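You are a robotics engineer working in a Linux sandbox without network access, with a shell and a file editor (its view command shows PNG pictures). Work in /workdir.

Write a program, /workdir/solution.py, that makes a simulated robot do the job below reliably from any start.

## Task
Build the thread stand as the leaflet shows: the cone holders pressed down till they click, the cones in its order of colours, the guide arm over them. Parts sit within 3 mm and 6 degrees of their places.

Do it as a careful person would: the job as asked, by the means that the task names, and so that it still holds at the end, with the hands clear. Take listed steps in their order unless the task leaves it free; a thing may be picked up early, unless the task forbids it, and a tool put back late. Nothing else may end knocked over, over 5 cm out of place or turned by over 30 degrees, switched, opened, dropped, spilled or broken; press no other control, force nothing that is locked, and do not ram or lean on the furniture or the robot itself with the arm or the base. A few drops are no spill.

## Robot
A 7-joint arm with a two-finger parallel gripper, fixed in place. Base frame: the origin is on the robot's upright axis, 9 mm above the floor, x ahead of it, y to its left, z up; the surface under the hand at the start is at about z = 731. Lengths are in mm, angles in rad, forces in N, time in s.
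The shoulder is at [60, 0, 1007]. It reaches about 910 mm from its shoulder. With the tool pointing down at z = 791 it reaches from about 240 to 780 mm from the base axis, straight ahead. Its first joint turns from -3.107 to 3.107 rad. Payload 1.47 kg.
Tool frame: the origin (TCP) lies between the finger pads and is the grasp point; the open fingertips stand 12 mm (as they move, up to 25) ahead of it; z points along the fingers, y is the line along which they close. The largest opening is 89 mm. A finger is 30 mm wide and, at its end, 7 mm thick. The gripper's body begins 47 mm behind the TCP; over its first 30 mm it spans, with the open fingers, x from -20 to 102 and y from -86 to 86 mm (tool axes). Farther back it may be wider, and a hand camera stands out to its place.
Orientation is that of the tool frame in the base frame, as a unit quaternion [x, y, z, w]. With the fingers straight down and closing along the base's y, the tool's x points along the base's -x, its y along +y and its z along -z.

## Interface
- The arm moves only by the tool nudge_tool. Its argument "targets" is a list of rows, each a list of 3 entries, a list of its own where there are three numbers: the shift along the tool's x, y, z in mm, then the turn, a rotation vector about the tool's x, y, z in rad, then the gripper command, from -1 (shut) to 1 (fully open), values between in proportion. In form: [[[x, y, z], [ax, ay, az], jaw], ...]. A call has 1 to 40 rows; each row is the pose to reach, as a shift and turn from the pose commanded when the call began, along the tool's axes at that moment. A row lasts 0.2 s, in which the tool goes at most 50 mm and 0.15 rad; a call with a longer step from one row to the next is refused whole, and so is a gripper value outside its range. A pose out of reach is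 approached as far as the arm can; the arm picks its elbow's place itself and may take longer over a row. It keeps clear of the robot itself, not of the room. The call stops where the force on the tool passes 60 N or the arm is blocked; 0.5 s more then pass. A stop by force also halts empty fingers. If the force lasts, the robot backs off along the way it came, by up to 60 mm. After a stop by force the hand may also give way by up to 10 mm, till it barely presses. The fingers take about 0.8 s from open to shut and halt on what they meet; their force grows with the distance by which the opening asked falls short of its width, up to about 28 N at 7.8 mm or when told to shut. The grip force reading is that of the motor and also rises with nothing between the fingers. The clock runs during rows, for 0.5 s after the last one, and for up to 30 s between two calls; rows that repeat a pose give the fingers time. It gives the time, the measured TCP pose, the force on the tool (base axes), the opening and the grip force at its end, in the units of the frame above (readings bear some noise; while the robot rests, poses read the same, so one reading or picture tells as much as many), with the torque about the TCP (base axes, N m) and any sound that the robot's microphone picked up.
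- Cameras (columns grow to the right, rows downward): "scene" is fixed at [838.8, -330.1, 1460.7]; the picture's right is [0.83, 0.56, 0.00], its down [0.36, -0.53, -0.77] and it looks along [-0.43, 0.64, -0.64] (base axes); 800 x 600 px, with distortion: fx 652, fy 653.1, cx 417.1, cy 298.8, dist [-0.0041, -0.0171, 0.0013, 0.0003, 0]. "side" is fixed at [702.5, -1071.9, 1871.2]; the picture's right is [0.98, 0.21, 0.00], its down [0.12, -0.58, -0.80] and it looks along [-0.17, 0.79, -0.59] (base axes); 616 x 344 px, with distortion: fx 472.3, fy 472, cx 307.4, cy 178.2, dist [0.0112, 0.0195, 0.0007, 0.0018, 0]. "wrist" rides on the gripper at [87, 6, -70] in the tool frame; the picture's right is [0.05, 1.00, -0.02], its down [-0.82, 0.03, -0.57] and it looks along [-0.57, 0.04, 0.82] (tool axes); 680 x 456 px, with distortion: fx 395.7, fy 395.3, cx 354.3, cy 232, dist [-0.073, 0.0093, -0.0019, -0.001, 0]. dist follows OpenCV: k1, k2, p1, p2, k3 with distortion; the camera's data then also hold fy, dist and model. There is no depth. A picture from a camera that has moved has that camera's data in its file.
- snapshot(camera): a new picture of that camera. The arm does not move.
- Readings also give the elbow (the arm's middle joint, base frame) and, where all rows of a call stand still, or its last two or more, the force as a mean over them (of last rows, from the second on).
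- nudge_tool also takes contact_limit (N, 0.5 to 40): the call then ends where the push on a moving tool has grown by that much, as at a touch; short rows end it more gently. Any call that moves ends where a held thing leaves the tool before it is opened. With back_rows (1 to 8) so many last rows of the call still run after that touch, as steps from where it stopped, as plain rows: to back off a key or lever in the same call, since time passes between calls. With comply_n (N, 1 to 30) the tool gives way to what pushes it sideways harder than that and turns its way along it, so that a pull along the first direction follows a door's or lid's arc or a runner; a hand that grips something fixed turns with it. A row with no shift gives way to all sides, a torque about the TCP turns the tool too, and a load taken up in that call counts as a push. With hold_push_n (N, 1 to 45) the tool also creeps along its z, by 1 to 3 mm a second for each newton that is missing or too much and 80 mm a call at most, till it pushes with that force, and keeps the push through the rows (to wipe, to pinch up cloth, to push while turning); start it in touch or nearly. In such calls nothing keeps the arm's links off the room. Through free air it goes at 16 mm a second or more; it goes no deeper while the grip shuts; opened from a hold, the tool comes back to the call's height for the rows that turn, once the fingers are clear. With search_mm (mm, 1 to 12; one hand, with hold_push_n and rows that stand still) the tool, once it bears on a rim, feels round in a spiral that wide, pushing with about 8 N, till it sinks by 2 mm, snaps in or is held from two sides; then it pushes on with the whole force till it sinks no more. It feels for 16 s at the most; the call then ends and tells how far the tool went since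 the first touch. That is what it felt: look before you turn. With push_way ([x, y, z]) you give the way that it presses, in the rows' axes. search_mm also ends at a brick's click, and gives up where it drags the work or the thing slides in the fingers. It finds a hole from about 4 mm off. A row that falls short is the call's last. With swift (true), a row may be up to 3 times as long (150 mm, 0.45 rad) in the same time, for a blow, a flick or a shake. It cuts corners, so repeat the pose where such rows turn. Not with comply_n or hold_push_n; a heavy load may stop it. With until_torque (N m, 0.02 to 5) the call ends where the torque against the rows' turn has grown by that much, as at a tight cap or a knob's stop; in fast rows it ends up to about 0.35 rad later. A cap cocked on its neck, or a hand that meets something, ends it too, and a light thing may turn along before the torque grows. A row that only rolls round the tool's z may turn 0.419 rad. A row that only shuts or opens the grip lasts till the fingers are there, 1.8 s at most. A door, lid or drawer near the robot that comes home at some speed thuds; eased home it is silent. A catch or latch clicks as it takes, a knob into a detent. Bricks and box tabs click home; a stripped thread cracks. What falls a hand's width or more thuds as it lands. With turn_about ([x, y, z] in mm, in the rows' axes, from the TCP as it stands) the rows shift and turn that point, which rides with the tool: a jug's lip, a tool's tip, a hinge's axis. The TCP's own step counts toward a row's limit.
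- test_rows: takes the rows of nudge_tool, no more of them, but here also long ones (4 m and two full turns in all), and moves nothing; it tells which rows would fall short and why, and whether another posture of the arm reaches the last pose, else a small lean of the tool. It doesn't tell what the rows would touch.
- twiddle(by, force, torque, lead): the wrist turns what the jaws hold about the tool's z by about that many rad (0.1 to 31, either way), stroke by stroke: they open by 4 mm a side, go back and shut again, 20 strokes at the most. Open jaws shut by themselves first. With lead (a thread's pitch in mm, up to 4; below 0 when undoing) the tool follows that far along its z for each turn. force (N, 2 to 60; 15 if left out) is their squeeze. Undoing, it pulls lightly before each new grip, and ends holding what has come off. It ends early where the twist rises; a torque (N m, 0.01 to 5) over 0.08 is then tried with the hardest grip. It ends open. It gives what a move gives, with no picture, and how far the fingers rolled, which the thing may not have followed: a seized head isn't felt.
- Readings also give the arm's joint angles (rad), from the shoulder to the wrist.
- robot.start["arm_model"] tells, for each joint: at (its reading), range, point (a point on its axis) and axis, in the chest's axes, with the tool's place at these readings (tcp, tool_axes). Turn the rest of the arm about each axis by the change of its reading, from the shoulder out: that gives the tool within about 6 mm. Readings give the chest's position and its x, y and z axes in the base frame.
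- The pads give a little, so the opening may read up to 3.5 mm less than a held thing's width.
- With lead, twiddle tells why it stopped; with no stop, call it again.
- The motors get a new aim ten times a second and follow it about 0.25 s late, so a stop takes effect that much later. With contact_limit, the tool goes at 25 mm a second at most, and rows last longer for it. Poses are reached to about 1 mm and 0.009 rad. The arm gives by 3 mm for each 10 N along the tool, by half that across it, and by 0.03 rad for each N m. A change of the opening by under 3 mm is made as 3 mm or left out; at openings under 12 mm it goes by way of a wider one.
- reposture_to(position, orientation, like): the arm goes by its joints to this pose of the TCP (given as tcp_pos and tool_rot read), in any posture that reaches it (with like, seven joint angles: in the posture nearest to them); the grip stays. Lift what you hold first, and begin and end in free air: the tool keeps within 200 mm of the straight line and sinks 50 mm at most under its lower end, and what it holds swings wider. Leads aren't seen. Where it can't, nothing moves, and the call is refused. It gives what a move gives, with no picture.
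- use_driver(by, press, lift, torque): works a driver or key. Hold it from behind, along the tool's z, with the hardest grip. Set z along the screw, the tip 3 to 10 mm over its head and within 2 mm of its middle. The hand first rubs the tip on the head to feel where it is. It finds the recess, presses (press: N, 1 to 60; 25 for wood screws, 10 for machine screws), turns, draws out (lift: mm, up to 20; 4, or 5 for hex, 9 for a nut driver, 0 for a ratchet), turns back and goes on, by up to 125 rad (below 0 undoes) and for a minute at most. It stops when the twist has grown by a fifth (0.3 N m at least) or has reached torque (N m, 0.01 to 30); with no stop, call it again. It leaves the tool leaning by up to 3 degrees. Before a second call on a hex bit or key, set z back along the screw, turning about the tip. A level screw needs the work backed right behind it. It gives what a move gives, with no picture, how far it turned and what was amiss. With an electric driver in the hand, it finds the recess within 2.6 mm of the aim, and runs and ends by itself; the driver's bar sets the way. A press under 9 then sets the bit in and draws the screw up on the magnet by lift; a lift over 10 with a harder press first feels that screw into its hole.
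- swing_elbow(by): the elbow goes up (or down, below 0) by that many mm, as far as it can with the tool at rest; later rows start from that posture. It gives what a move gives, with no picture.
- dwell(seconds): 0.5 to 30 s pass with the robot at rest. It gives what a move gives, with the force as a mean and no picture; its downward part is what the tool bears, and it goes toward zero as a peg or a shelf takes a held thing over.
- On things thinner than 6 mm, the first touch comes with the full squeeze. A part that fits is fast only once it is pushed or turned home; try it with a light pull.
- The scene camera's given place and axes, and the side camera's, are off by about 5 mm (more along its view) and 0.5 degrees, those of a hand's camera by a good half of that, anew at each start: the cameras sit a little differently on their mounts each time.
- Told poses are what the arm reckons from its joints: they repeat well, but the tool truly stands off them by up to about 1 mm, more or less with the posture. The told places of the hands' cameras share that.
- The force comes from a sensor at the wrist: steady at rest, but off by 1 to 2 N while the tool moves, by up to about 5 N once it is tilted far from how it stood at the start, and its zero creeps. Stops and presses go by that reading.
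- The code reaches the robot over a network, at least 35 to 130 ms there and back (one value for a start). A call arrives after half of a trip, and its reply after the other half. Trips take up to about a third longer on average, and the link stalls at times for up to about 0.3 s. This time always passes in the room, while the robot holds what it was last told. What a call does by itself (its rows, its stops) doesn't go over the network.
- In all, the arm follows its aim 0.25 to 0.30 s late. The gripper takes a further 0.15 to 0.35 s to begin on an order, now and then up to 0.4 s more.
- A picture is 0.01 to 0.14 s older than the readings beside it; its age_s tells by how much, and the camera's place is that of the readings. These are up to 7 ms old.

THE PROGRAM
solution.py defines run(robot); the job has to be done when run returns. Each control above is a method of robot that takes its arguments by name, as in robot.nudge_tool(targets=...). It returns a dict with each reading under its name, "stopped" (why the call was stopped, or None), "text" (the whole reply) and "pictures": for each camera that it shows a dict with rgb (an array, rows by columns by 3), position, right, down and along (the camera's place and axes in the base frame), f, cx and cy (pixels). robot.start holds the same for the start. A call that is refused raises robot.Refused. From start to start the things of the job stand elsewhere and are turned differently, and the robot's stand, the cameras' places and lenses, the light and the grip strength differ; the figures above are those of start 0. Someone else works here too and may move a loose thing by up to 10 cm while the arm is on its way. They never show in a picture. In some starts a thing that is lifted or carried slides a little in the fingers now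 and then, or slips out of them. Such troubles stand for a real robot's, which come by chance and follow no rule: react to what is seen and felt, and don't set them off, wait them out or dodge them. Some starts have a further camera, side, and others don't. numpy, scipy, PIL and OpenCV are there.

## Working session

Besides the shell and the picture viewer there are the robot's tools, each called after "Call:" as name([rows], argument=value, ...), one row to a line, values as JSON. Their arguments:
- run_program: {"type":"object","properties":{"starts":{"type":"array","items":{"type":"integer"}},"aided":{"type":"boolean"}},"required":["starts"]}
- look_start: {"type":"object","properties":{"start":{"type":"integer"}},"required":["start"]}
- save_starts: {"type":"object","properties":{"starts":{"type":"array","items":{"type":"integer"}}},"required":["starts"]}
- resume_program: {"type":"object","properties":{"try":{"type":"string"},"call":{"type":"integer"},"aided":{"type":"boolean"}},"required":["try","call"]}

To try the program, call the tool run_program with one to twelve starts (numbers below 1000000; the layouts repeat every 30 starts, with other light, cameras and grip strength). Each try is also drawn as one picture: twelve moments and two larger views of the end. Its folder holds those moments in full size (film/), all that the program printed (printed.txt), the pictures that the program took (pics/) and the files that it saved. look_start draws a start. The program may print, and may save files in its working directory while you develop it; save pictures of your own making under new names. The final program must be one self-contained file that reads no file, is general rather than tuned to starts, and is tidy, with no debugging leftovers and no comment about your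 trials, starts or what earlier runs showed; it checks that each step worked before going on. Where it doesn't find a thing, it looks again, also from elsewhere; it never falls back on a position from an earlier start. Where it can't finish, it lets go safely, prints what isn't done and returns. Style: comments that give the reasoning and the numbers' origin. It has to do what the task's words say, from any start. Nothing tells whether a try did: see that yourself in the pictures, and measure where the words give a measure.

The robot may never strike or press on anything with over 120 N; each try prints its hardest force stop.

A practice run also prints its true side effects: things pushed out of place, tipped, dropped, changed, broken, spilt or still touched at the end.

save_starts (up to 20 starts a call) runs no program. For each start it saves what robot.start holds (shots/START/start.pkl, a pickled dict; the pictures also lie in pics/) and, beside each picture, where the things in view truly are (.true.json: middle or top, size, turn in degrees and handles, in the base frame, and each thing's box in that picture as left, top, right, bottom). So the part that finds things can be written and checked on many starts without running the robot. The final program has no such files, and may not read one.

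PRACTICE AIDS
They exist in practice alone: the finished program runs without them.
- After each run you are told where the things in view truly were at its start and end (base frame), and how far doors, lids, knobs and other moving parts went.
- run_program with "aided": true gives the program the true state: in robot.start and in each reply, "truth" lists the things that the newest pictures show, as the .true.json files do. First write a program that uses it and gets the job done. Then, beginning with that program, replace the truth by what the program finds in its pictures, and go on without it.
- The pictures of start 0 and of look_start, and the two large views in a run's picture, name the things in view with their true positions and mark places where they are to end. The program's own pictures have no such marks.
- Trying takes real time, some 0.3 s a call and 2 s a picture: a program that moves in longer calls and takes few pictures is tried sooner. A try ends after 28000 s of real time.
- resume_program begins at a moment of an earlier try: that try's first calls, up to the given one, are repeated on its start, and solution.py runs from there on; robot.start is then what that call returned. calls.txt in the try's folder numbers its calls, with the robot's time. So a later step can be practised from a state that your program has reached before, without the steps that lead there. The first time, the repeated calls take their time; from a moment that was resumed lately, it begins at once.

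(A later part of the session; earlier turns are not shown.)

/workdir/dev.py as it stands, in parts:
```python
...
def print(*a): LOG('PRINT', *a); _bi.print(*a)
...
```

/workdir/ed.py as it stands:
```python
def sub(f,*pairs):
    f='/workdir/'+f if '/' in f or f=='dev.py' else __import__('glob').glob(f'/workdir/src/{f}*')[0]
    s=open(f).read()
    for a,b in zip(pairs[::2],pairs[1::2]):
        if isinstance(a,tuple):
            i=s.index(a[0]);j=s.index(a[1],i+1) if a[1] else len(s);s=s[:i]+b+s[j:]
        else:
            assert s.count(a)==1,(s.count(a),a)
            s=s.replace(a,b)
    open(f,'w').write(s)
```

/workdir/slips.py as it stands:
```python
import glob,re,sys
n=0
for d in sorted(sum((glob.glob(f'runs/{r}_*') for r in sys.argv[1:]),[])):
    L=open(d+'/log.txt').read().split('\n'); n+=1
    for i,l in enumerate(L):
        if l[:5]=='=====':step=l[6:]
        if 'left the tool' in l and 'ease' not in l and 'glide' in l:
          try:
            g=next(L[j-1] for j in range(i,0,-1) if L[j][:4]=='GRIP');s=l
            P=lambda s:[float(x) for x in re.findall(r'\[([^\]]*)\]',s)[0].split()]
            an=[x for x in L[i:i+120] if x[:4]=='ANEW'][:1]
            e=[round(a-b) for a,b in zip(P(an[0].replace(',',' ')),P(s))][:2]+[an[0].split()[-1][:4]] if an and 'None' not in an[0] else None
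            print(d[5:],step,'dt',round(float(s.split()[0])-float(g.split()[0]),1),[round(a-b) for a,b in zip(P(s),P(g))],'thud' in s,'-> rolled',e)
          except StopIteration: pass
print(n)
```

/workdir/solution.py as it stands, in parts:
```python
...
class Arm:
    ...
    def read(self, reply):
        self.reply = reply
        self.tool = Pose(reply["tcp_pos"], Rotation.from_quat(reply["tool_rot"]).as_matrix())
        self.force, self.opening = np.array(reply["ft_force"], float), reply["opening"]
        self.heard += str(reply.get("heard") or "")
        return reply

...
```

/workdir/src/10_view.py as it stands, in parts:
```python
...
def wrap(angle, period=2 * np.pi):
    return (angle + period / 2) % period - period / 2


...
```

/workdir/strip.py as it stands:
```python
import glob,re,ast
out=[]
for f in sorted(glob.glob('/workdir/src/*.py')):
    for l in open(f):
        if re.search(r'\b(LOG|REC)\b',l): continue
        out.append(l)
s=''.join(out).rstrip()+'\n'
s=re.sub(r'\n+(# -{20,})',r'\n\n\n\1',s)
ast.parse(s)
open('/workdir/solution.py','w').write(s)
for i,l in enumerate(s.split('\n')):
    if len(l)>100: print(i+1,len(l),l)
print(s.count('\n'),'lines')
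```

Call:
run_program(starts=[157,166,167,168,169,170,171,172,173,174])

```text
start 157: the program ran to its end; ended at 706 s after 327 calls; force stops 0; side effects: none; picture: runs/042_start157/film.png
truly, at the start (base frame, mm): spool dish middle [296.0, 77.0, 750.0], turned -80.0 degrees; spool cushion middle [348.0, 211.0, 750.0], turned -3.0 degrees; gold topstitch cone middle [582.0, -423.0, 799.0], turned -14.0 degrees; spool dish middle [358.0, 327.0, 750.0], turned -129.0 degrees; spool cushion middle [467.0, 470.0, 750.0], turned 69.0 degrees; rust topstitch cone middle [487.0, -386.0, 799.0], turned 98.0 degrees; spool dish middle [464.0, 287.0, 750.0], turned 107.0 degrees; spool cushion middle [386.0, 113.0, 750.0], turned 84.0 degrees; navy topstitch cone middle [427.0, -242.0, 799.0], turned -72.0 degrees; square mast middle [503.0, -259.0, 879.0], turned 118.0 degrees; thread guide arm middle [602.0, 233.0, 760.0], turned -153.0 degrees; cone holder middle [337.0, -62.0, 766.0], turned 20.0 degrees; cone holder middle [350.0, -361.0, 766.0], turned -110.0 degrees; cone holder middle [369.0, -155.0, 766.0], turned -11.0 degrees; thread stand base middle [498.0, -2.0, 792.0], turned -99.0 degrees
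truly, at the end (base frame, mm): spool dish middle [477.0, 2.0, 764.0], turned 162.0 degrees; spool cushion middle [492.0, 91.0, 768.0], turned -142.0 degrees; gold topstitch cone middle [491.0, 93.0, 827.0], turned -74.0 degrees; spool dish middle [492.0, 92.0, 764.0], turned 91.0 degrees; spool cushion middle [462.0, -88.0, 768.0], turned -32.0 degrees; rust topstitch cone middle [476.0, 3.0, 827.0], turned 41.0 degrees; spool dish middle [462.0, -88.0, 764.0], turned -27.0 degrees; spool cushion middle [477.0, 1.0, 768.0], turned -29.0 degrees; navy topstitch cone middle [462.0, -87.0, 827.0], turned -123.0 degrees; square mast middle [536.0, -8.0, 885.0], turned 81.0 degrees; thread guide arm middle [503.0, -3.0, 1000.0], turned -99.0 degrees; cone holder middle [461.0, -88.0, 794.0], turned -33.0 degrees; cone holder middle [491.0, 92.0, 794.0], turned -158.0 degrees; cone holder middle [476.0, 2.0, 794.0], turned -61.0 degrees; thread stand base middle [498.0, -2.0, 792.0], turned -99.0 degrees; thread stand leaflet middle [845.0, 75.0, 877.0], turned -94.0 degrees
cushion: it slipped out of the fingers
cushion: it slipped out of the fingers
cone holder: the picture doesn't show it as it was thought to lie
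mast: it slipped out of the fingers
The thread stand is built.

start 166: the program ran to its end; ended at 656 s after 297 calls; force stops 0; side effects: none; picture: runs/042_start166/film.png
truly, at the start (base frame, mm): spool dish middle [447.0, 554.0, 739.0], turned 52.0 degrees; spool cushion middle [205.0, 561.0, 738.0], turned 123.0 degrees; gold topstitch cone middle [561.0, 496.0, 785.0], turned 104.0 degrees; spool dish middle [18.0, 664.0, 739.0], turned 101.0 degrees; spool cushion middle [305.0, 335.0, 738.0], turned -58.0 degrees; rust topstitch cone middle [771.0, 111.0, 785.0], turned -89.0 degrees; spool dish middle [151.0, 479.0, 739.0], turned -118.0 degrees; spool cushion middle [208.0, 380.0, 738.0], turned -92.0 degrees; navy topstitch cone middle [690.0, 304.0, 785.0], turned -68.0 degrees; square mast middle [568.0, 279.0, 859.0], turned -127.0 degrees; thread guide arm middle [156.0, 717.0, 748.0], turned -11.0 degrees; cone holder middle [674.0, 235.0, 753.0], turned 37.0 degrees; cone holder middle [525.0, 130.0, 753.0], turned -147.0 degrees; cone holder middle [405.0, 163.0, 753.0], turned -96.0 degrees; thread stand base middle [387.0, 440.0, 778.0], turned -50.0 degrees; mast rest middle [568.0, 279.0, 751.0], turned -42.0 degrees
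truly, at the end (base frame, mm): spool dish middle [317.0, 500.0, 752.0], turned -54.0 degrees; spool cushion middle [317.0, 500.0, 755.0], turned -7.0 degrees; gold topstitch cone middle [317.0, 501.0, 811.0], turned 8.0 degrees; spool dish middle [424.0, 369.0, 752.0], turned -29.0 degrees; spool cushion middle [424.0, 368.0, 755.0], turned -174.0 degrees; rust topstitch cone middle [371.0, 435.0, 811.0], turned -154.0 degrees; spool dish middle [371.0, 434.0, 752.0], turned 113.0 degrees; spool cushion middle [371.0, 434.0, 755.0], turned 158.0 degrees; navy topstitch cone middle [424.0, 370.0, 811.0], turned -145.0 degrees; square mast middle [414.0, 470.0, 865.0], turned 129.0 degrees; thread guide arm middle [390.0, 451.0, 971.0], turned -51.0 degrees; cone holder middle [424.0, 369.0, 780.0], turned 56.0 degrees; cone holder middle [370.0, 434.0, 780.0], turned 148.0 degrees; cone holder middle [317.0, 500.0, 780.0], turned -164.0 degrees; thread stand base middle [387.0, 448.0, 778.0], turned -51.0 degrees
guide arm: it slipped out of the fingers
The thread stand is built.

start 167: the program ran to its end; ended at 579 s after 271 calls; force stops 0; side effects: none; picture: runs/042_start167/film.png
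truly, at the start (base frame, mm): spool dish middle [101.0, 485.0, 753.0], turned -143.0 degrees; spool cushion middle [111.0, 617.0, 753.0], turned 140.0 degrees; gold topstitch cone middle [380.0, 204.0, 801.0], turned 41.0 degrees; spool dish middle [284.0, 292.0, 753.0], turned -10.0 degrees; spool cushion middle [207.0, 554.0, 753.0], turned -132.0 degrees; rust topstitch cone middle [660.0, 143.0, 801.0], turned 171.0 degrees; spool dish middle [386.0, 604.0, 753.0], turned 4.0 degrees; spool cushion middle [126.0, 367.0, 753.0], turned 72.0 degrees; navy topstitch cone middle [625.0, 37.0, 801.0], turned -86.0 degrees; square mast middle [588.0, 320.0, 878.0], turned 51.0 degrees; thread guide arm middle [221.0, 710.0, 763.0], turned 125.0 degrees; cone holder middle [348.0, 275.0, 768.0], turned -55.0 degrees; cone holder middle [471.0, 140.0, 768.0], turned 68.0 degrees; cone holder middle [572.0, 128.0, 768.0], turned 40.0 degrees
truly, at the end (base frame, mm): spool dish middle [394.0, 406.0, 767.0], turned 107.0 degrees; spool cushion middle [394.0, 407.0, 770.0], turned -1.0 degrees; gold topstitch cone middle [313.0, 441.0, 828.0], turned -15.0 degrees; spool dish middle [474.0, 370.0, 767.0], turned -42.0 degrees; spool cushion middle [474.0, 370.0, 770.0], turned 149.0 degrees; rust topstitch cone middle [394.0, 406.0, 828.0], turned 140.0 degrees; spool dish middle [313.0, 442.0, 767.0], turned -80.0 degrees; spool cushion middle [312.0, 442.0, 770.0], turned -32.0 degrees; navy topstitch cone middle [474.0, 369.0, 828.0], turned -99.0 degrees; square mast middle [418.0, 461.0, 884.0], turned -24.0 degrees; thread guide arm middle [405.0, 433.0, 996.0], turned -24.0 degrees; cone holder middle [475.0, 370.0, 797.0], turned -138.0 degrees; cone holder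 middle [312.0, 442.0, 796.0], turned 32.0 degrees; cone holder middle [393.0, 406.0, 796.0], turned -28.0 degrees; thread stand base middle [402.0, 426.0, 794.0], turned -24.0 degrees; thread stand leaflet middle [525.0, 748.0, 880.0], turned -33.0 degrees
cushion: the picture doesn't show it as it was thought to lie
The thread stand is built.

start 168: the program ran to its end; ended at 902 s after 417 calls; force stops 0; side effects: none; picture: runs/042_start168/film.png
truly, at the start (base frame, mm): spool dish middle [421.0, 548.0, 741.0], turned -155.0 degrees; spool cushion middle [287.0, 364.0, 741.0], turned -147.0 degrees; gold topstitch cone middle [799.0, 82.0, 786.0], turned 106.0 degrees; spool dish middle [81.0, 709.0, 741.0], turned -42.0 degrees; spool cushion middle [143.0, 377.0, 741.0], turned -127.0 degrees; rust topstitch cone middle [490.0, 102.0, 786.0], turned -83.0 degrees; spool dish middle [241.0, 508.0, 741.0], turned -16.0 degrees; spool cushion middle [367.0, 232.0, 741.0], turned 138.0 degrees; navy topstitch cone middle [688.0, 197.0, 786.0], turned 90.0 degrees; square mast middle [676.0, 323.0, 860.0], turned 158.0 degrees; thread guide arm middle [247.0, 658.0, 751.0], turned 146.0 degrees; cone holder middle [815.0, 335.0, 756.0], turned -54.0 degrees; cone holder middle [705.0, 12.0, 756.0], turned 153.0 degrees; cone holder middle [457.0, 166.0, 756.0], turned -46.0 degrees
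truly, at the end (base frame, mm): spool dish middle [474.0, 322.0, 754.0], turned 106.0 degrees; spool cushion middle [475.0, 322.0, 757.0], turned 2.0 degrees; gold topstitch cone middle [347.0, 430.0, 812.0], turned 60.0 degrees; spool dish middle [347.0, 430.0, 754.0], turned -170.0 degrees; spool cushion middle [411.0, 375.0, 757.0], turned 146.0 degrees; rust topstitch cone middle [411.0, 377.0, 812.0], turned 31.0 degrees; spool dish middle [411.0, 375.0, 754.0], turned -126.0 degrees; spool cushion middle [347.0, 430.0, 757.0], turned 25.0 degrees; navy topstitch cone middle [474.0, 322.0, 812.0], turned 33.0 degrees; square mast middle [447.0, 417.0, 865.0], turned 50.0 degrees; thread guide arm middle [427.0, 395.0, 970.0], turned -40.0 degrees; cone holder middle [411.0, 375.0, 782.0], turned -150.0 degrees; cone holder middle [347.0, 430.0, 782.0], turned 116.0 degrees; cone holder middle [474.0, 321.0, 782.0], turned -108.0 degrees; thread stand base middle [424.0, 391.0, 780.0], turned -40.0 degrees; thread stand leaflet middle [559.0, 696.0, 869.0], turned -50.0 degrees
cushion: the picture doesn't show it as it was thought to lie
cushion: it slipped out of the fingers
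cone holder: it slipped out of the fingers
cone holder: it slipped out of the fingers
rust cone: it slipped out of the fingers
rust cone: it slipped out of the fingers
guide arm: it slipped out of the fingers
The thread stand is built.

start 169: the program ran to its end; ended at 644 s after 286 calls; force stops 0; side effects: none; picture: runs/042_start169/film.png
truly, at the start (base frame, mm): spool dish middle [744.0, 176.0, 743.0], turned 154.0 degrees; spool cushion middle [528.0, 449.0, 743.0], turned -158.0 degrees; gold topstitch cone middle [555.0, -350.0, 793.0], turned 67.0 degrees; spool dish middle [554.0, 293.0, 743.0], turned 5.0 degrees; spool cushion middle [442.0, 238.0, 743.0], turned 120.0 degrees; rust topstitch cone middle [782.0, -155.0, 793.0], turned 117.0 degrees; spool dish middle [453.0, 516.0, 743.0], turned -168.0 degrees; spool cushion middle [439.0, 121.0, 743.0], turned 28.0 degrees; navy topstitch cone middle [718.0, -9.0, 793.0], turned -152.0 degrees; square mast middle [654.0, -174.0, 875.0], turned -153.0 degrees; thread guide arm middle [709.0, 479.0, 753.0], turned -161.0 degrees; cone holder middle [746.0, -406.0, 759.0], turned -61.0 degrees; cone holder middle [433.0, -88.0, 759.0], turned -43.0 degrees; cone holder middle [776.0, -268.0, 759.0], turned -81.0 degrees
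truly, at the end (base frame, mm): spool dish middle [574.0, -21.0, 758.0], turned 106.0 degrees; spool cushion middle [574.0, -21.0, 761.0], turned 85.0 degrees; gold topstitch cone middle [585.0, 164.0, 822.0], turned 8.0 degrees; spool dish middle [586.0, 163.0, 758.0], turned -120.0 degrees; spool cushion middle [580.0, 72.0, 761.0], turned -7.0 degrees; rust topstitch cone middle [580.0, 72.0, 822.0], turned 80.0 degrees; spool dish middle [579.0, 72.0, 758.0], turned 46.0 degrees; spool cushion middle [586.0, 164.0, 761.0], turned -77.0 degrees; navy topstitch cone middle [573.0, -20.0, 822.0], turned 115.0 degrees; square mast middle [641.0, 67.0, 881.0], turned 86.0 degrees; thread guide arm middle [607.0, 69.0, 997.0], turned -94.0 degrees; cone holder middle [580.0, 71.0, 789.0], turned 147.0 degrees; cone holder middle [585.0, 164.0, 789.0], turned -116.0 degrees; cone holder middle [574.0, -21.0, 789.0], turned 159.0 degrees; thread stand base middle [602.0, 70.0, 786.0], turned -94.0 degrees; thread stand leaflet middle [925.0, 159.0, 870.0], turned -80.0 degrees
cone holder: it slipped out of the fingers
The thread stand is built.

start 170: the program ran to its end; ended at 625 s after 287 calls; force stops 0; side effects: none; picture: runs/042_start170/film.png
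truly, at the start (base frame, mm): spool dish middle [315.0, 315.0, 755.0], turned 149.0 degrees; spool cushion middle [70.0, 669.0, 754.0], turned 19.0 degrees; gold topstitch cone middle [413.0, 283.0, 801.0], turned 15.0 degrees; spool dish middle [299.0, 586.0, 755.0], turned 46.0 degrees; spool cushion middle [462.0, 525.0, 754.0], turned 179.0 degrees; rust topstitch cone middle [891.0, 180.0, 801.0], turned -98.0 degrees; spool dish middle [243.0, 437.0, 755.0], turned -95.0 degrees; spool cushion middle [218.0, 523.0, 754.0], turned -133.0 degrees; navy topstitch cone middle [539.0, 81.0, 801.0], turned 30.0 degrees; square mast middle [632.0, 243.0, 875.0], turned 125.0 degrees; thread guide arm middle [182.0, 706.0, 764.0], turned 133.0 degrees; cone holder middle [778.0, 227.0, 770.0], turned 3.0 degrees; cone holder middle [596.0, 23.0, 770.0], turned -65.0 degrees; cone holder middle [510.0, 190.0, 770.0], turned 140.0 degrees; thread stand base middle [468.0, 376.0, 794.0], turned -26.0 degrees
truly, at the end (base frame, mm): spool dish middle [535.0, 322.0, 768.0], turned 117.0 degrees; spool cushion middle [536.0, 321.0, 771.0], turned -53.0 degrees; gold topstitch cone middle [381.0, 396.0, 827.0], turned -50.0 degrees; spool dish middle [458.0, 358.0, 768.0], turned -17.0 degrees; spool cushion middle [458.0, 359.0, 771.0], turned 84.0 degrees; rust topstitch cone middle [458.0, 359.0, 827.0], turned -136.0 degrees; spool dish middle [382.0, 396.0, 768.0], turned 165.0 degrees; spool cushion middle [382.0, 395.0, 771.0], turned 121.0 degrees; navy topstitch cone middle [535.0, 322.0, 827.0], turned 10.0 degrees; square mast middle [483.0, 409.0, 881.0], turned 64.0 degrees; thread guide arm middle [469.0, 382.0, 988.0], turned -26.0 degrees; cone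 holder middle [535.0, 321.0, 796.0], turned -87.0 degrees; cone holder middle [382.0, 395.0, 796.0], turned -93.0 degrees; cone holder middle [459.0, 358.0, 797.0], turned 61.0 degrees; thread stand base middle [468.0, 377.0, 794.0], turned -26.0 degrees; thread stand leaflet middle [637.0, 664.0, 882.0], turned -45.0 degrees
dish: the picture doesn't show it as it was thought to lie
The thread stand is built.

start 171: the program ran to its end; ended at 642 s after 282 calls; force stops 0; side effects: none; picture: runs/042_start171/film.png
truly, at the start (base frame, mm): spool dish middle [352.0, 256.0, 750.0], turned -51.0 degrees; spool cushion middle [444.0, 209.0, 750.0], turned 157.0 degrees; gold topstitch cone middle [799.0, -116.0, 799.0], turned -30.0 degrees; spool dish middle [169.0, 477.0, 750.0], turned -97.0 degrees; spool cushion middle [243.0, 415.0, 750.0], turned -65.0 degrees; rust topstitch cone middle [520.0, 151.0, 799.0], turned 131.0 degrees; spool dish middle [283.0, 355.0, 750.0], turned 89.0 degrees; spool cushion middle [190.0, 645.0, 750.0], turned -153.0 degrees; navy topstitch cone middle [669.0, 16.0, 799.0], turned -142.0 degrees; square mast middle [751.0, 175.0, 879.0], turned 59.0 degrees; thread guide arm middle [359.0, 550.0, 760.0], turned 12.0 degrees; cone holder middle [670.0, -126.0, 766.0], turned 100.0 degrees; cone holder middle [548.0, 6.0, 766.0], turned -73.0 degrees; cone holder middle [853.0, 150.0, 766.0], turned -164.0 degrees
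truly, at the end (base frame, mm): spool dish middle [482.0, 332.0, 764.0], turned -130.0 degrees; spool cushion middle [625.0, 221.0, 768.0], turned -16.0 degrees; gold topstitch cone middle [482.0, 332.0, 828.0], turned -57.0 degrees; spool dish middle [554.0, 277.0, 764.0], turned 132.0 degrees; spool cushion middle [555.0, 278.0, 768.0], turned -146.0 degrees; rust topstitch cone middle [554.0, 277.0, 827.0], turned 75.0 degrees; spool dish middle [625.0, 222.0, 764.0], turned -36.0 degrees; spool cushion middle [482.0, 333.0, 768.0], turned 89.0 degrees; navy topstitch cone middle [625.0, 221.0, 827.0], turned 179.0 degrees; square mast middle [591.0, 325.0, 885.0], turned -38.0 degrees; thread guide arm middle [572.0, 300.0, 1000.0], turned -38.0 degrees; cone holder middle [482.0, 333.0, 795.0], turned 87.0 degrees; cone holder middle [554.0, 277.0, 794.0], turned -80.0 degrees; cone holder middle [626.0, 222.0, 794.0], turned 89.0 degrees; thread stand leaflet middle [746.0, 434.0, 877.0], turned -52.0 degrees; thread stand base middle [567.0, 295.0, 792.0], turned -38.0 degrees
The thread stand is built.

start 172: the program ran to its end; ended at 597 s after 276 calls; force stops 0; side effects: none; picture: runs/042_start172/film.png
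truly, at the start (base frame, mm): spool dish middle [394.0, 453.0, 751.0], turned 34.0 degrees; spool cushion middle [426.0, 168.0, 750.0], turned 76.0 degrees; gold topstitch cone middle [304.0, -356.0, 799.0], turned -154.0 degrees; spool dish middle [303.0, 107.0, 751.0], turned 68.0 degrees; spool cushion middle [322.0, -124.0, 750.0], turned 80.0 degrees; rust topstitch cone middle [544.0, -387.0, 799.0], turned -7.0 degrees; spool dish middle [531.0, 176.0, 751.0], turned -61.0 degrees; spool cushion middle [344.0, 200.0, 750.0], turned -44.0 degrees; navy topstitch cone middle [336.0, -226.0, 799.0], turned -166.0 degrees; square mast middle [454.0, -285.0, 877.0], turned 87.0 degrees; thread guide arm middle [660.0, 345.0, 761.0], turned 137.0 degrees; cone holder middle [606.0, -29.0, 766.0], turned 9.0 degrees; cone holder middle [589.0, -216.0, 766.0], turned -41.0 degrees; cone holder middle [481.0, -416.0, 766.0], turned 123.0 degrees; mast rest middle [454.0, -285.0, 763.0], turned -93.0 degrees; thread stand base middle [471.0, -38.0, 792.0], turned -84.0 degrees
truly, at the end (base frame, mm): spool dish middle [449.0, -41.0, 765.0], turned -101.0 degrees; spool cushion middle [439.0, 48.0, 768.0], turned -13.0 degrees; gold topstitch cone middle [438.0, 48.0, 827.0], turned 176.0 degrees; spool dish middle [459.0, -129.0, 765.0], turned -39.0 degrees; spool cushion middle [459.0, -129.0, 768.0], turned 33.0 degrees; rust topstitch cone middle [449.0, -40.0, 827.0], turned -48.0 degrees; spool dish middle [439.0, 49.0, 765.0], turned -162.0 degrees; spool cushion middle [449.0, -41.0, 768.0], turned 179.0 degrees; navy topstitch cone middle [459.0, -128.0, 827.0], turned 164.0 degrees; square mast middle [508.0, -34.0, 883.0], turned 6.0 degrees;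 thread guide arm middle [476.0, -38.0, 996.0], turned -84.0 degrees; cone holder middle [439.0, 49.0, 794.0], turned 3.0 degrees; cone holder middle [449.0, -40.0, 794.0], turned 32.0 degrees; cone holder middle [459.0, -129.0, 794.0], turned 174.0 degrees; thread stand base middle [471.0, -38.0, 792.0], turned -84.0 degrees; thread stand leaflet middle [749.0, -59.0, 878.0], turned -97.0 degrees
The thread stand is built.

start 173: the program ran to its end; ended at 774 s after 348 calls; force stops 0; side effects: none; picture: runs/042_start173/film.png
truly, at the start (base frame, mm): spool dish middle [325.0, 377.0, 754.0], turned -17.0 degrees; spool cushion middle [308.0, 479.0, 753.0], turned 132.0 degrees; gold topstitch cone middle [522.0, -213.0, 802.0], turned 159.0 degrees; spool dish middle [337.0, 220.0, 754.0], turned 65.0 degrees; spool cushion middle [399.0, 775.0, 753.0], turned -124.0 degrees; rust topstitch cone middle [356.0, 121.0, 802.0], turned 37.0 degrees; spool dish middle [347.0, 639.0, 754.0], turned 178.0 degrees; spool cushion middle [444.0, 645.0, 753.0], turned -31.0 degrees; navy topstitch cone middle [618.0, 111.0, 802.0], turned 96.0 degrees; square mast middle [709.0, 100.0, 880.0], turned 64.0 degrees; thread guide arm middle [610.0, 504.0, 764.0], turned -87.0 degrees; cone holder middle [383.0, -19.0, 769.0], turned 174.0 degrees; cone holder middle [622.0, -141.0, 769.0], turned 36.0 degrees; cone holder middle [290.0, -87.0, 769.0], turned -135.0 degrees
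truly, at the end (base frame, mm): spool dish middle [474.0, 164.0, 767.0], turned 40.0 degrees; spool cushion middle [446.0, 339.0, 771.0], turned -12.0 degrees; gold topstitch cone middle [446.0, 339.0, 829.0], turned 102.0 degrees; spool dish middle [460.0, 252.0, 767.0], turned -99.0 degrees; spool cushion middle [474.0, 164.0, 771.0], turned -83.0 degrees; rust topstitch cone middle [460.0, 251.0, 829.0], turned -67.0 degrees; spool dish middle [446.0, 339.0, 767.0], turned 17.0 degrees; spool cushion middle [460.0, 252.0, 771.0], turned -172.0 degrees; navy topstitch cone middle [473.0, 164.0, 829.0], turned -11.0 degrees; square mast middle [518.0, 261.0, 886.0], turned 9.0 degrees; thread guide arm middle [486.0, 256.0, 997.0], turned -81.0 degrees; cone holder middle [446.0, 340.0, 797.0], turned 92.0 degrees; cone holder middle [460.0, 252.0, 797.0], turned -40.0 degrees; cone holder middle [474.0, 164.0, 797.0], turned 165.0 degrees; thread stand base middle [481.0, 255.0, 795.0], turned -81.0 degrees; thread stand leaflet middle [817.0, 354.0, 881.0], turned -81.0 degrees
dish: it slipped out of the fingers
cushion: the picture doesn't show it in its place
cone holder: it slipped out of the fingers
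The thread stand is built.

start 174: the program ran to its end; ended at 605 s after 269 calls; force stops 0; side effects: none; picture: runs/042_start174/film.png
truly, at the start (base frame, mm): spool dish middle [525.0, 319.0, 743.0], turned -98.0 degrees; spool cushion middle [414.0, 130.0, 743.0], turned -16.0 degrees; gold topstitch cone middle [703.0, 82.0, 790.0], turned 119.0 degrees; spool dish middle [404.0, 24.0, 743.0], turned -154.0 degrees; spool cushion middle [444.0, 318.0, 743.0], turned 176.0 degrees; rust topstitch cone middle [565.0, -217.0, 790.0], turned 93.0 degrees; spool dish middle [502.0, 525.0, 743.0], turned 93.0 degrees; spool cushion middle [645.0, 243.0, 743.0], turned -137.0 degrees; navy topstitch cone middle [393.0, -118.0, 790.0], turned -122.0 degrees; square mast middle [663.0, -221.0, 866.0], turned 125.0 degrees; thread guide arm middle [678.0, 465.0, 753.0], turned -135.0 degrees; cone holder middle [490.0, -293.0, 758.0], turned 137.0 degrees; cone holder middle [551.0, -485.0, 758.0], turned 159.0 degrees; cone holder middle [346.0, -303.0, 758.0], turned 147.0 degrees; thread stand base middle [551.0, 17.0, 783.0], turned -89.0 degrees
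truly, at the end (base frame, mm): spool dish middle [529.0, 103.0, 757.0], turned 139.0 degrees; spool cushion middle [529.0, 103.0, 760.0], turned -145.0 degrees; gold topstitch cone middle [529.0, 103.0, 817.0], turned 22.0 degrees; spool dish middle [531.0, -69.0, 757.0], turned 100.0 degrees; spool cushion middle [531.0, -70.0, 760.0], turned 48.0 degrees; rust topstitch cone middle [530.0, 16.0, 817.0], turned 42.0 degrees; spool dish middle [530.0, 17.0, 757.0], turned -46.0 degrees; spool cushion middle [529.0, 17.0, 760.0], turned 97.0 degrees; navy topstitch cone middle [531.0, -68.0, 817.0], turned 167.0 degrees; square mast middle [587.0, 17.0, 871.0], turned 90.0 degrees; thread guide arm middle [556.0, 17.0, 980.0], turned -90.0 degrees; cone holder middle [530.0, 17.0, 786.0], turned 68.0 degrees; cone holder middle [531.0, -70.0, 785.0], turned 114.0 degrees; cone holder middle [529.0, 103.0, 785.0], turned 114.0 degrees; thread stand base middle [551.0, 17.0, 783.0], turned -89.0 degrees
The thread stand is built.
```

```bash
cd /workdir && python3 - <<'E'
import glob,re
for f in sorted(glob.glob('runs/04[12]_*/log.txt')):
    step=''
    for l in open(f):
        if l[:5]=='=====':step=l[6:].strip()
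        if l[:4]=='BASE':
            v=[float(x) for x in re.findall(r'\[([^\]]*)\]',l)[0].split()]
            if (v[0]**2+v[1]**2)**.5>1.8: print(f[5:-8],step,l.strip())
        if l[:3] in('RIM','RAK','CRA','REF') : print(f[5:-8],step,l.strip())
E
```

```text
041_start160 gold -1 REFUSED
041_start160 gold -1 REFUSED
041_start160 gold -1 REFUSED
041_start165 dish 1 BASE [ 0.39 -2.34  0.  ] -0.013 0.782
041_start165 cushion 1 BASE [ 0.14 -1.85  0.  ] -0.06 0.707
041_start166  REFUSED
042_start166  REFUSED
042_start166 dish 0 BASE [-0.55  1.8   0.  ] -0.064 0.671
042_start166 dish 1 RIM 1.411 [0. 0. 0.]
```

View /workdir/runs/042_start168/film.png

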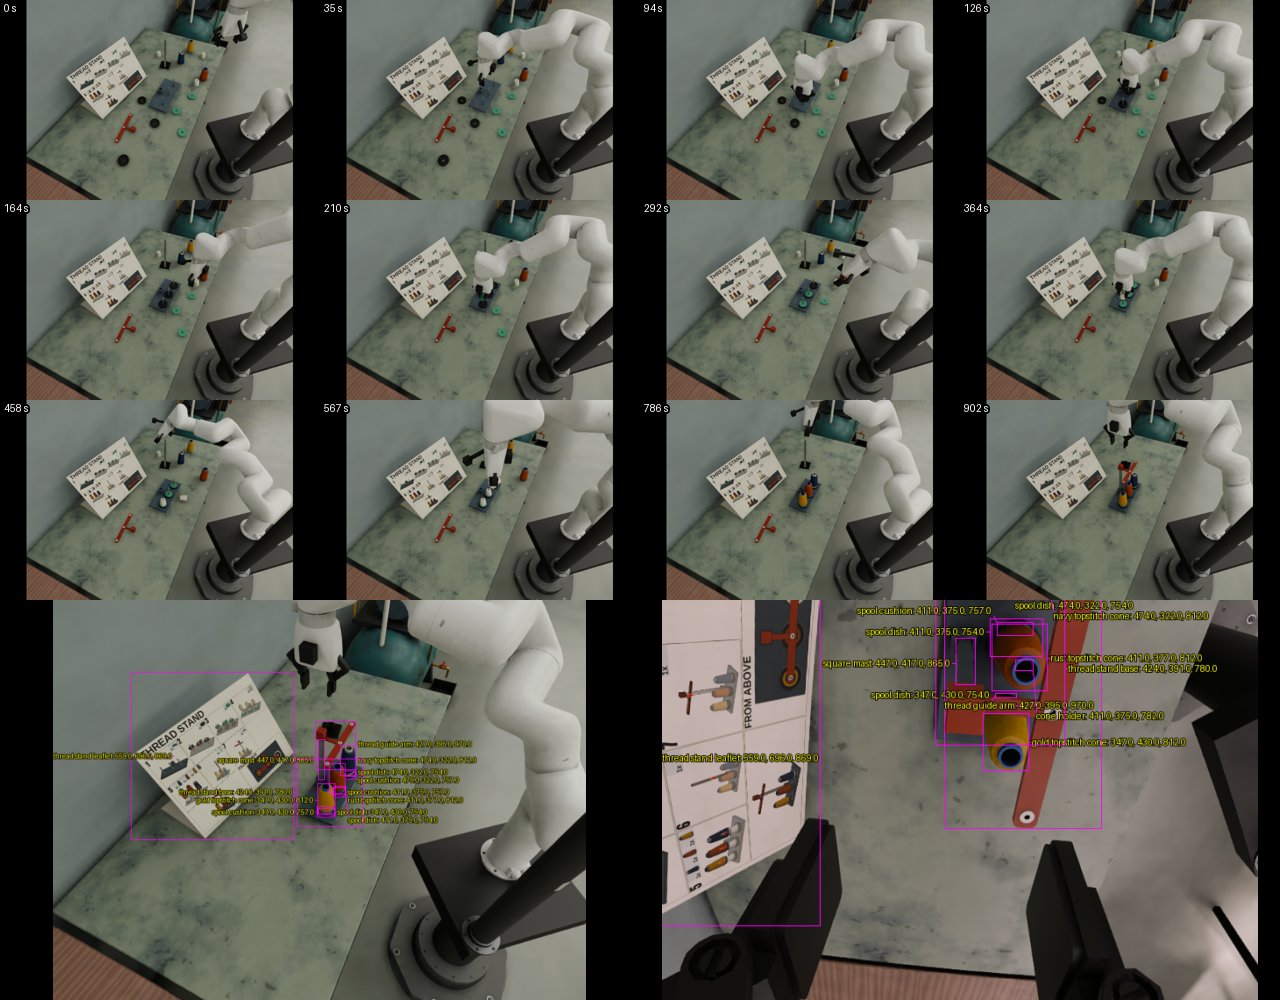

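```bash
cd /workdir && grep -E "CALIB|BASE|=====|HELD|RIM" runs/042_start166/log.txt | cut -c1-120 | head -48; grep -h CALIB runs/04[12]_*/log.txt | cut -c30-140
```

```text
CALIB [372.16 428.39 735.59] 0.97 [0.72 0.72 0.68 0.59] [ 0.85 -0.8   1.68 -0.01  0.   -0.01]
===== dish -1
HELD [ 0.79  0.05 22.52] [-0.88 -0.05 -0.29] [ 0.04 -0.33  0.  ] 0.751 0.701
BASE [-0.92  0.19  0.  ] -0.07 0.534
BASE [0.32 1.08 0.  ] 0.161 0.509
===== dish 0
HELD [ 0.84  0.05 22.3 ] [-0.58 -0.06 -0.51] [ 0.15 -0.41 -0.  ] 0.729 0.71
BASE [ 0.02 -0.67  0.  ] -0.279 0.525
BASE [-0.55  1.8   0.  ] -0.064 0.671
===== dish 1
HELD [ 1.24  0.07 22.81] [-0.37 -0.06 -0.3 ] [-0.06 -0.31 -0.  ] 0.736 0.727
BASE [-0.27  0.55  0.  ] -0.161 0.616
RIM 1.411 [0. 0. 0.]
HELD [ 1.2   0.07 22.84] [-0.06 -0.    0.03] [-0.    0.13  0.  ] 0.735 0.735
BASE [-0.16  0.25  0.  ] -0.034 0.615
BASE [ 0.58 -0.59  0.  ] 0.057 0.664
===== cushion -1
HELD [ 0.83  0.09 21.8 ] [-0.18 -0.08 -3.91] [-0.13 -0.03 -0.  ] 0.843 0.401
BASE [-1.01  0.71  0.  ] -0.024 0.705
HELD [ 0.85  0.14 21.44] [ 0.13 -0.04 -0.36] [-0.12 -1.41 -0.  ] 0.192 0.192
BASE [0.27 0.1  0.  ] 0.087 0.63
===== cushion 0
HELD [ 1.4   0.1  24.87] [-0.42 -0.09 -0.74] [-0.15  0.12  0.  ] 0.861 0.857
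BASE [ 0.62 -0.75  0.  ] 0.122 0.635
HELD [ 1.43  1.09 34.42] [-0.1  -1.04  9.56] [ 0.58  1.17 -0.  ] 0.265 0.174
BASE [-1.09 -0.67  0.  ] -0.083 0.647
===== cushion 1
HELD [ 0.54  0.16 25.17] [-0.37 -0.18 -0.44] [0.25 0.02 0.  ] 0.749 0.747
BASE [ 0.51 -0.34  0.  ] 0.083 0.702
HELD [ 0.53  0.3  24.74] [ 0.03 -0.14 -0.43] [-0.05 -0.43 -0.  ] 0.174 0.174
BASE [-0.06  0.01  0.  ] -0.052 0.633
===== holder -1
HELD [ 1.04  0.07 39.92] [-0.56 -0.05 -0.09] [-0.06 -0.02  0.  ] 0.811 0.774
BASE [-0.86  0.73  0.  ] -0.202 0.596
BASE [-0.31  1.14  0.  ] 0.049 0.583
===== holder 0
HELD [ 0.49  0.1  39.87] [-0.38 -0.02 -0.04] [-0.18  0.12  0.  ] 0.811 0.806
BASE [ 1.03 -0.59  0.  ] 0.105 0.609
BASE [0.66 1.64 0.  ] -0.234 0.627
===== holder 1
HELD [ 0.79  0.01 40.14] [-0.12 -0.09  0.02] [0.21 0.07 0.  ] 0.839 0.838
BASE [0.54 0.08 0.  ] -0.117 0.678
BASE [-0.54  1.52  0.  ] 0.413 0.639
===== gold -1
HELD [-1.02  0.14 82.21] [-1.42 -0.01  0.21] [-0.11  0.18 -0.  ] 0.779 0.59
BASE [-0.89  1.    0.  ] -0.158 0.601
BASE [-0.03 -0.03  0.  ] 0.186 0.609
===== rust 0
1.046 [0.77 0.77 0.79 0.7 ] [-1.12 -0.22 -0.06  0.    0.   -0.  ]
0.98 [0.83 0.78 0.85 0.72] [ 2.12  0.04 -0.56 -0.    0.   -0.01]
2] 0.999 [0.83 0.78 0.78 0.72] [ 0.76  0.37 -5.66  0.   -0.   -0.  ]
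1.07 [0.74 0.79 0.68 0.73] [ 1.62 -0.19 -3.08  0.01  0.    0.  ]
1.071 [0.79 0.83 0.81 0.79] [-1.28 -1.74  4.91 -0.   -0.    0.  ]
0.984 [0.79 0.74 0.71 0.71] [ 2.39 -1.82 -2.14 -0.   -0.    0.  ]
0.96 [0.73 0.74 0.61 0.65] [-0.17 -0.18 -3.13 -0.   -0.    0.  ]
0.971 [0.76 0.72 0.74 0.69] [-0.08 -0.8  -0.12  0.   -0.    0.  ]
1.06 [0.89 0.81 0.85 0.8 ] [ 1.44  3.12 -5.18  0.    0.    0.  ]
1.043 [0.78 0.78 0.78 0.72] [-0.98  0.12  0.21  0.    0.   -0.  ]
0.97 [0.72 0.72 0.68 0.59] [ 0.85 -0.8   1.68 -0.01  0.   -0.01]
1.022 [0.79 0.77 0.7  0.72] [-0.01 -1.45 -1.92 -0.    0.   -0.  ]
0.959 [0.84 0.81 0.81 0.74] [-2.    1.27  1.64 -0.    0.   -0.  ]
1.068 [0.86 0.82 0.86 0.8 ] [ 0.65  0.26 -0.45  0.    0.   -0.  ]
0.977 [0.78 0.75 0.79 0.74] [-1.58 -0.77  3.04 -0.    0.01 -0.  ]
1.044 [0.81 0.79 0.72 0.75] [-1.18 -0.06 -1.63  0.    0.   -0.  ]
1.023 [0.8  0.73 0.74 0.72] [ 1.14 -1.47 -2.89 -0.   -0.    0.  ]
1.023 [0.76 0.73 0.78 0.7 ] [ 1.15  0.35 -0.31  0.   -0.   -0.  ]
0.986 [0.83 0.79 0.79 0.76] [ 0.24  0.2  -2.47 -0.01 -0.   -0.  ]
```

```bash
cd /workdir && python3 strip.py && cat > lint.py <<'E'
import ast,re,builtins,symtable,collections
s=open('solution.py').read();t=ast.parse(s)
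names=collections.Counter(re.findall(r'\w+',re.sub(r'#.*','',s)))
for n in ast.walk(t):
    if isinstance(n,(ast.FunctionDef,ast.ClassDef)) and names[n.name]<2 and not n.name.startswith('__'): print('unused def',n.name)
    if isinstance(n,ast.FunctionDef):
        st={x.id for x in ast.walk(n) if isinstance(x,ast.Name) and isinstance(x.ctx,ast.Store)}|{a.arg for a in n.args.args}
        ld={x.id for x in ast.walk(n) if isinstance(x,ast.Name) and isinstance(x.ctx,ast.Load)}
        u=st-ld-{'_','self'}
        if u: print('unused local',n.name,u)
top=symtable.symtable(s,'s','exec');G={x.get_name() for x in top.get_symbols() if x.is_assigned() or x.is_imported()}
for g in G:
    if names[g]<2: print('unused global',g)
def walk(tb):
    for x in tb.get_symbols():
        if x.is_global() and x.get_name() not in G and not hasattr(builtins,x.get_name()): print('undefined',tb.get_name(),x.get_name())
    for c in tb.get_children(): walk(c)
walk(top)
E
python3 lint.py; grep -n -i -E "LOG\(|REC\(|open\(|pickle|truth|debug|todo|earlier|\bruns?\b|start [0-9]|seed " solution.py | cut -c1-130; grep -n "print(" solution.py; grep -n -E " +$" solution.py | head -3
```

```text
2357 lines
unused def wrap
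unused def run
unused global run
unused global wrap
451:    """How much each row of pixels looks like an edge that runs the given way, 0 to 1."""
556:    logs = np.log(cv2.GaussianBlur(view.rgb.astype(np.float32), (0, 0), 1.2) + 6)
659:    for seed in view.hit(view.rays(seeds), height) if len(seeds) else ():
665:            trials.append(slide_onto(body.moved(body.pose.shifted(seed - body.middle())),
1077:    lights = [cv2.morphologyEx(np.log(red + 6), cv2.MORPH_CLOSE, np.ones((15, 15))) for red in reds]
2343:def run(robot):
2328:                print(f"{NAME[kind]}: {trouble}")
2354:        print("The thread stand is built.")
2356:        print(f"Stopped: {error}. Not mounted: {', '.join(NAME[kind] for kind, _ in steps)}.")
```

```bash
cd /workdir && python3 - <<'E'
from ed import sub
sub('10','''def wrap(angle, period=2 * np.pi):
    return (angle + period / 2) % period - period / 2


''','')
sub('80','''    except (Trouble, Stuck, robot.Refused) as error:
''','''    except Exception as error:      # whatever the reason, the hand has to let go safely
''')
E
python3 strip.py && python3 lint.py; grep -h "ANEW guide" runs/0[234]*/log.txt | cut -c1-100; python3 slips.py 042 | cut -c1-110; cat drop.py; cat mkd.sh; cat mke.sh
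```

```text
2353 lines
unused def run
unused global run
ANEW guide (array([153.14, 784.73, 746.23]), 0.0)
ANEW guide None
ANEW guide None
ANEW guide None
ANEW guide None
ANEW guide None
ANEW guide None
ANEW guide None
ANEW guide None
ANEW guide None
ANEW guide None
ANEW guide None
ANEW guide None
ANEW guide None
ANEW guide None
ANEW guide None
ANEW guide None
ANEW guide None
ANEW guide None
ANEW guide None
ANEW guide None
ANEW guide None
ANEW guide None
ANEW guide None
ANEW guide None
ANEW guide None
ANEW guide None
ANEW guide None
ANEW guide None
ANEW guide None
ANEW guide None
ANEW guide None
ANEW guide None
ANEW guide None
ANEW guide None
ANEW guide None
ANEW guide None
ANEW guide (array([184.71, 689.6 , 745.53]), 0.0)
ANEW guide (array([183.32, 617.76, 745.53]), 0.0)
ANEW guide (array([105.99, 647.97, 745.53]), 0.0)
ANEW guide (array([106.41, 648.99, 745.53]), 0.0)
ANEW guide (array([144.32, 640.17, 766.01]), 0.0)
ANEW guide (array([596.53, 156.17, 752.28]), 0.0)
ANEW guide (array([595.06,  90.06, 760.99]), 0.11975105617879893)
ANEW guide (array([381.42, 252.26, 771.89]), 0.19976600768258773)
ANEW guide (array([ 687.43, -166.86,  764.37]), 0.0)
ANEW guide (array([477.93, 575.14, 764.37]), 0.0)
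ANEW guide (array([477.95, 573.75, 764.37]), 1.4901161193847656e-08)
ANEW guide (array([553.57, 533.51, 764.37]), 0.0)
ANEW guide (array([478.18, 573.23, 764.37]), 0.0)
ANEW guide (array([478.5 , 573.01, 764.37]), 0.0)
ANEW guide (array([479.62, 573.44, 764.37]), 0.0)
ANEW guide (array([478.06, 573.21, 764.37]), 1.4901161193847656e-08)
ANEW guide (array([479.41, 573.11, 764.37]), 0.0)
ANEW guide (array([677.05, 356.41, 766.59]), 0.0)
ANEW guide (array([504.03, -94.98, 767.  ]), 0.20474580556091895)
ANEW guide (array([741.21,  41.8 , 760.24]), 0.0)
ANEW guide (array([517.2 , -95.02, 783.54]), 0.8141549577039746)
ANEW guide (array([253.15, 564.52, 749.22]), 0.0)
ANEW guide None
ANEW guide (array([544.62, 129.13, 751.96]), 0.0)
ANEW guide (array([156.24, 717.43, 750.04]), 0.0)
ANEW guide (array([244.52, 652.02, 751.82]), 0.0)
042_start157 cushion -1 dt 1.7 [0, -9, 64] False -> rolled [-1, 10, '0.0)']
042_start157 cushion 0 dt 5.8 [133, -273, 93] False -> rolled [-1, 43, '0.0)']
042_start157 mast 0 dt 1.8 [12, 32, 55] False -> rolled [-11, -31, '0.0)']
042_start166 guide 0 dt 3.0 [6, -12, 75] False -> rolled [-10, -13, '0.0)']
042_start168 cushion 1 dt 5.0 [64, -74, 83] False -> rolled [-10, 1, '0.0)']
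042_start168 holder 0 dt 5.9 [-84, 148, 101] False -> rolled [6, -17, '0.0)']
042_start168 holder 0 dt 2.1 [6, 14, 72] False -> rolled [-25, -21, '1.67']
042_start168 rust 0 dt 2.4 [33, 36, 67] False -> rolled [-29, -41, '0.0)']
042_start168 rust 0 dt 3.1 [52, 90, 76] False -> rolled [9, -125, '1.67']
042_start168 guide 0 dt 2.8 [15, -5, 77] False -> rolled [-1, 22, '0.0)']
042_start169 holder 0 dt 9.8 [-236, 325, 105] False -> rolled [-104, 103, '0.0)']
042_start173 dish -1 dt 5.4 [116, -17, 138] True -> rolled [-12, 55, '0.0)']
042_start173 holder 0 dt 3.8 [8, 101, 74] False -> rolled [4, -44, '0.0)']
10

# ======== DEV: forced drops ========
DROP_P = dict(dish=0.4, cushion=0.4, holder=0.3, gold=0.3, rust=0.3, navy=0.3, mast=1.0, guide=0.7)
_pending, _rng, _truth, _seen = [], [], {}, set()
_mount, _follow2, _look2, _LOG = Job.mount, Arm.follow, Arm.look, LOG
def _m(self, kind, slot):
    if not _rng: _rng.append(np.random.default_rng(int(abs(self.middle[0]) * 1000 + SEED)))
    _pending[:] = [_rng[0].uniform(0.15, 0.97)] * int(_rng[0].random() < DROP_P[kind])
    return _mount(self, kind, slot)
def _f2(self, poses, **k):
    if _pending and 'line_up' in [f.name for f in _tb.extract_stack()]:
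        n = max(2, int(_pending.pop() * (len(poses) - 4)))
        _follow2(self, poses[:n - 1]); self.set_opening(self.opening + 30)
        try: _follow2(self, poses[n - 1:n + 3])
        except Lost: pass
        LOG('DROP', self.tool.p)
        raise Lost('dropped')
    return _follow2(self, poses, **k)
def _l2(self):
    snap = self.robot.snapshot
    class R:
        def snapshot(_, **k):
            r = snap(**k); T = r.get('truth') or []
            T = T['things'] if isinstance(T, dict) else T
            _truth[len(_views)] = T
            return r
    robot, self.robot = self.robot, R()
    try: return _look2(self)
    finally: self.robot = robot
def LOG(*a):
    _LOG(*a)
    if a[0] == 'ANEW':
        S = {(tuple(int(x) for x in t['centre']), t.get('tilt')) for n in range(len(_views) - 3, len(_views)) for t in _truth.get(n, []) if a[1] in t['name'] and ('rest' in t['name']) == (a[1] == 'rest')}
        if a[2]: S = sorted(S, key=lambda s: norm(np.array(s[0]) - a[2][0]))[:1]
        _LOG('TRUE', *S)
def print(*a):
    LOG('PRINT', *a)
    if a[0][:3] in ('Sto', 'The'): _bi.print(a[0][:70])
Job.mount, Arm.follow, Arm.look = _m, _f2, _l2
cd /workdir; (cat src/*.py dev.py drop.py; echo "SEED = $1"; echo "$2") > solution.py; python3 -m py_compile solution.py
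cd /workdir; cat src/*.py $1 dev.py > solution.py; python3 -m py_compile solution.py
```

```bash
cd /workdir && cp solution.py old/clean_043.py && grep -c "DEV" solution.py; tail -18 solution.py
```

```text
0
            self.rise()


def run(robot):
    job = Job(robot)
    slots = (-1, 0, 1)
    steps = [(kind, slot) for kind in ("dish", "cushion", "holder") for slot in slots]
    steps += list(zip(CONES, slots)) + [("mast", 0), ("guide", 0)]
    try:
        job.survey()
        steps[9:12] = zip(job.read_order(), slots)
        while steps:
            job.mount(*steps[0])
            steps.pop(0)
        print("The thread stand is built.")
    except Exception as error:      # whatever the reason, the hand has to let go safely
        print(f"Stopped: {error}. Not mounted: {', '.join(NAME[kind] for kind, _ in steps)}.")
    job.withdraw()
```

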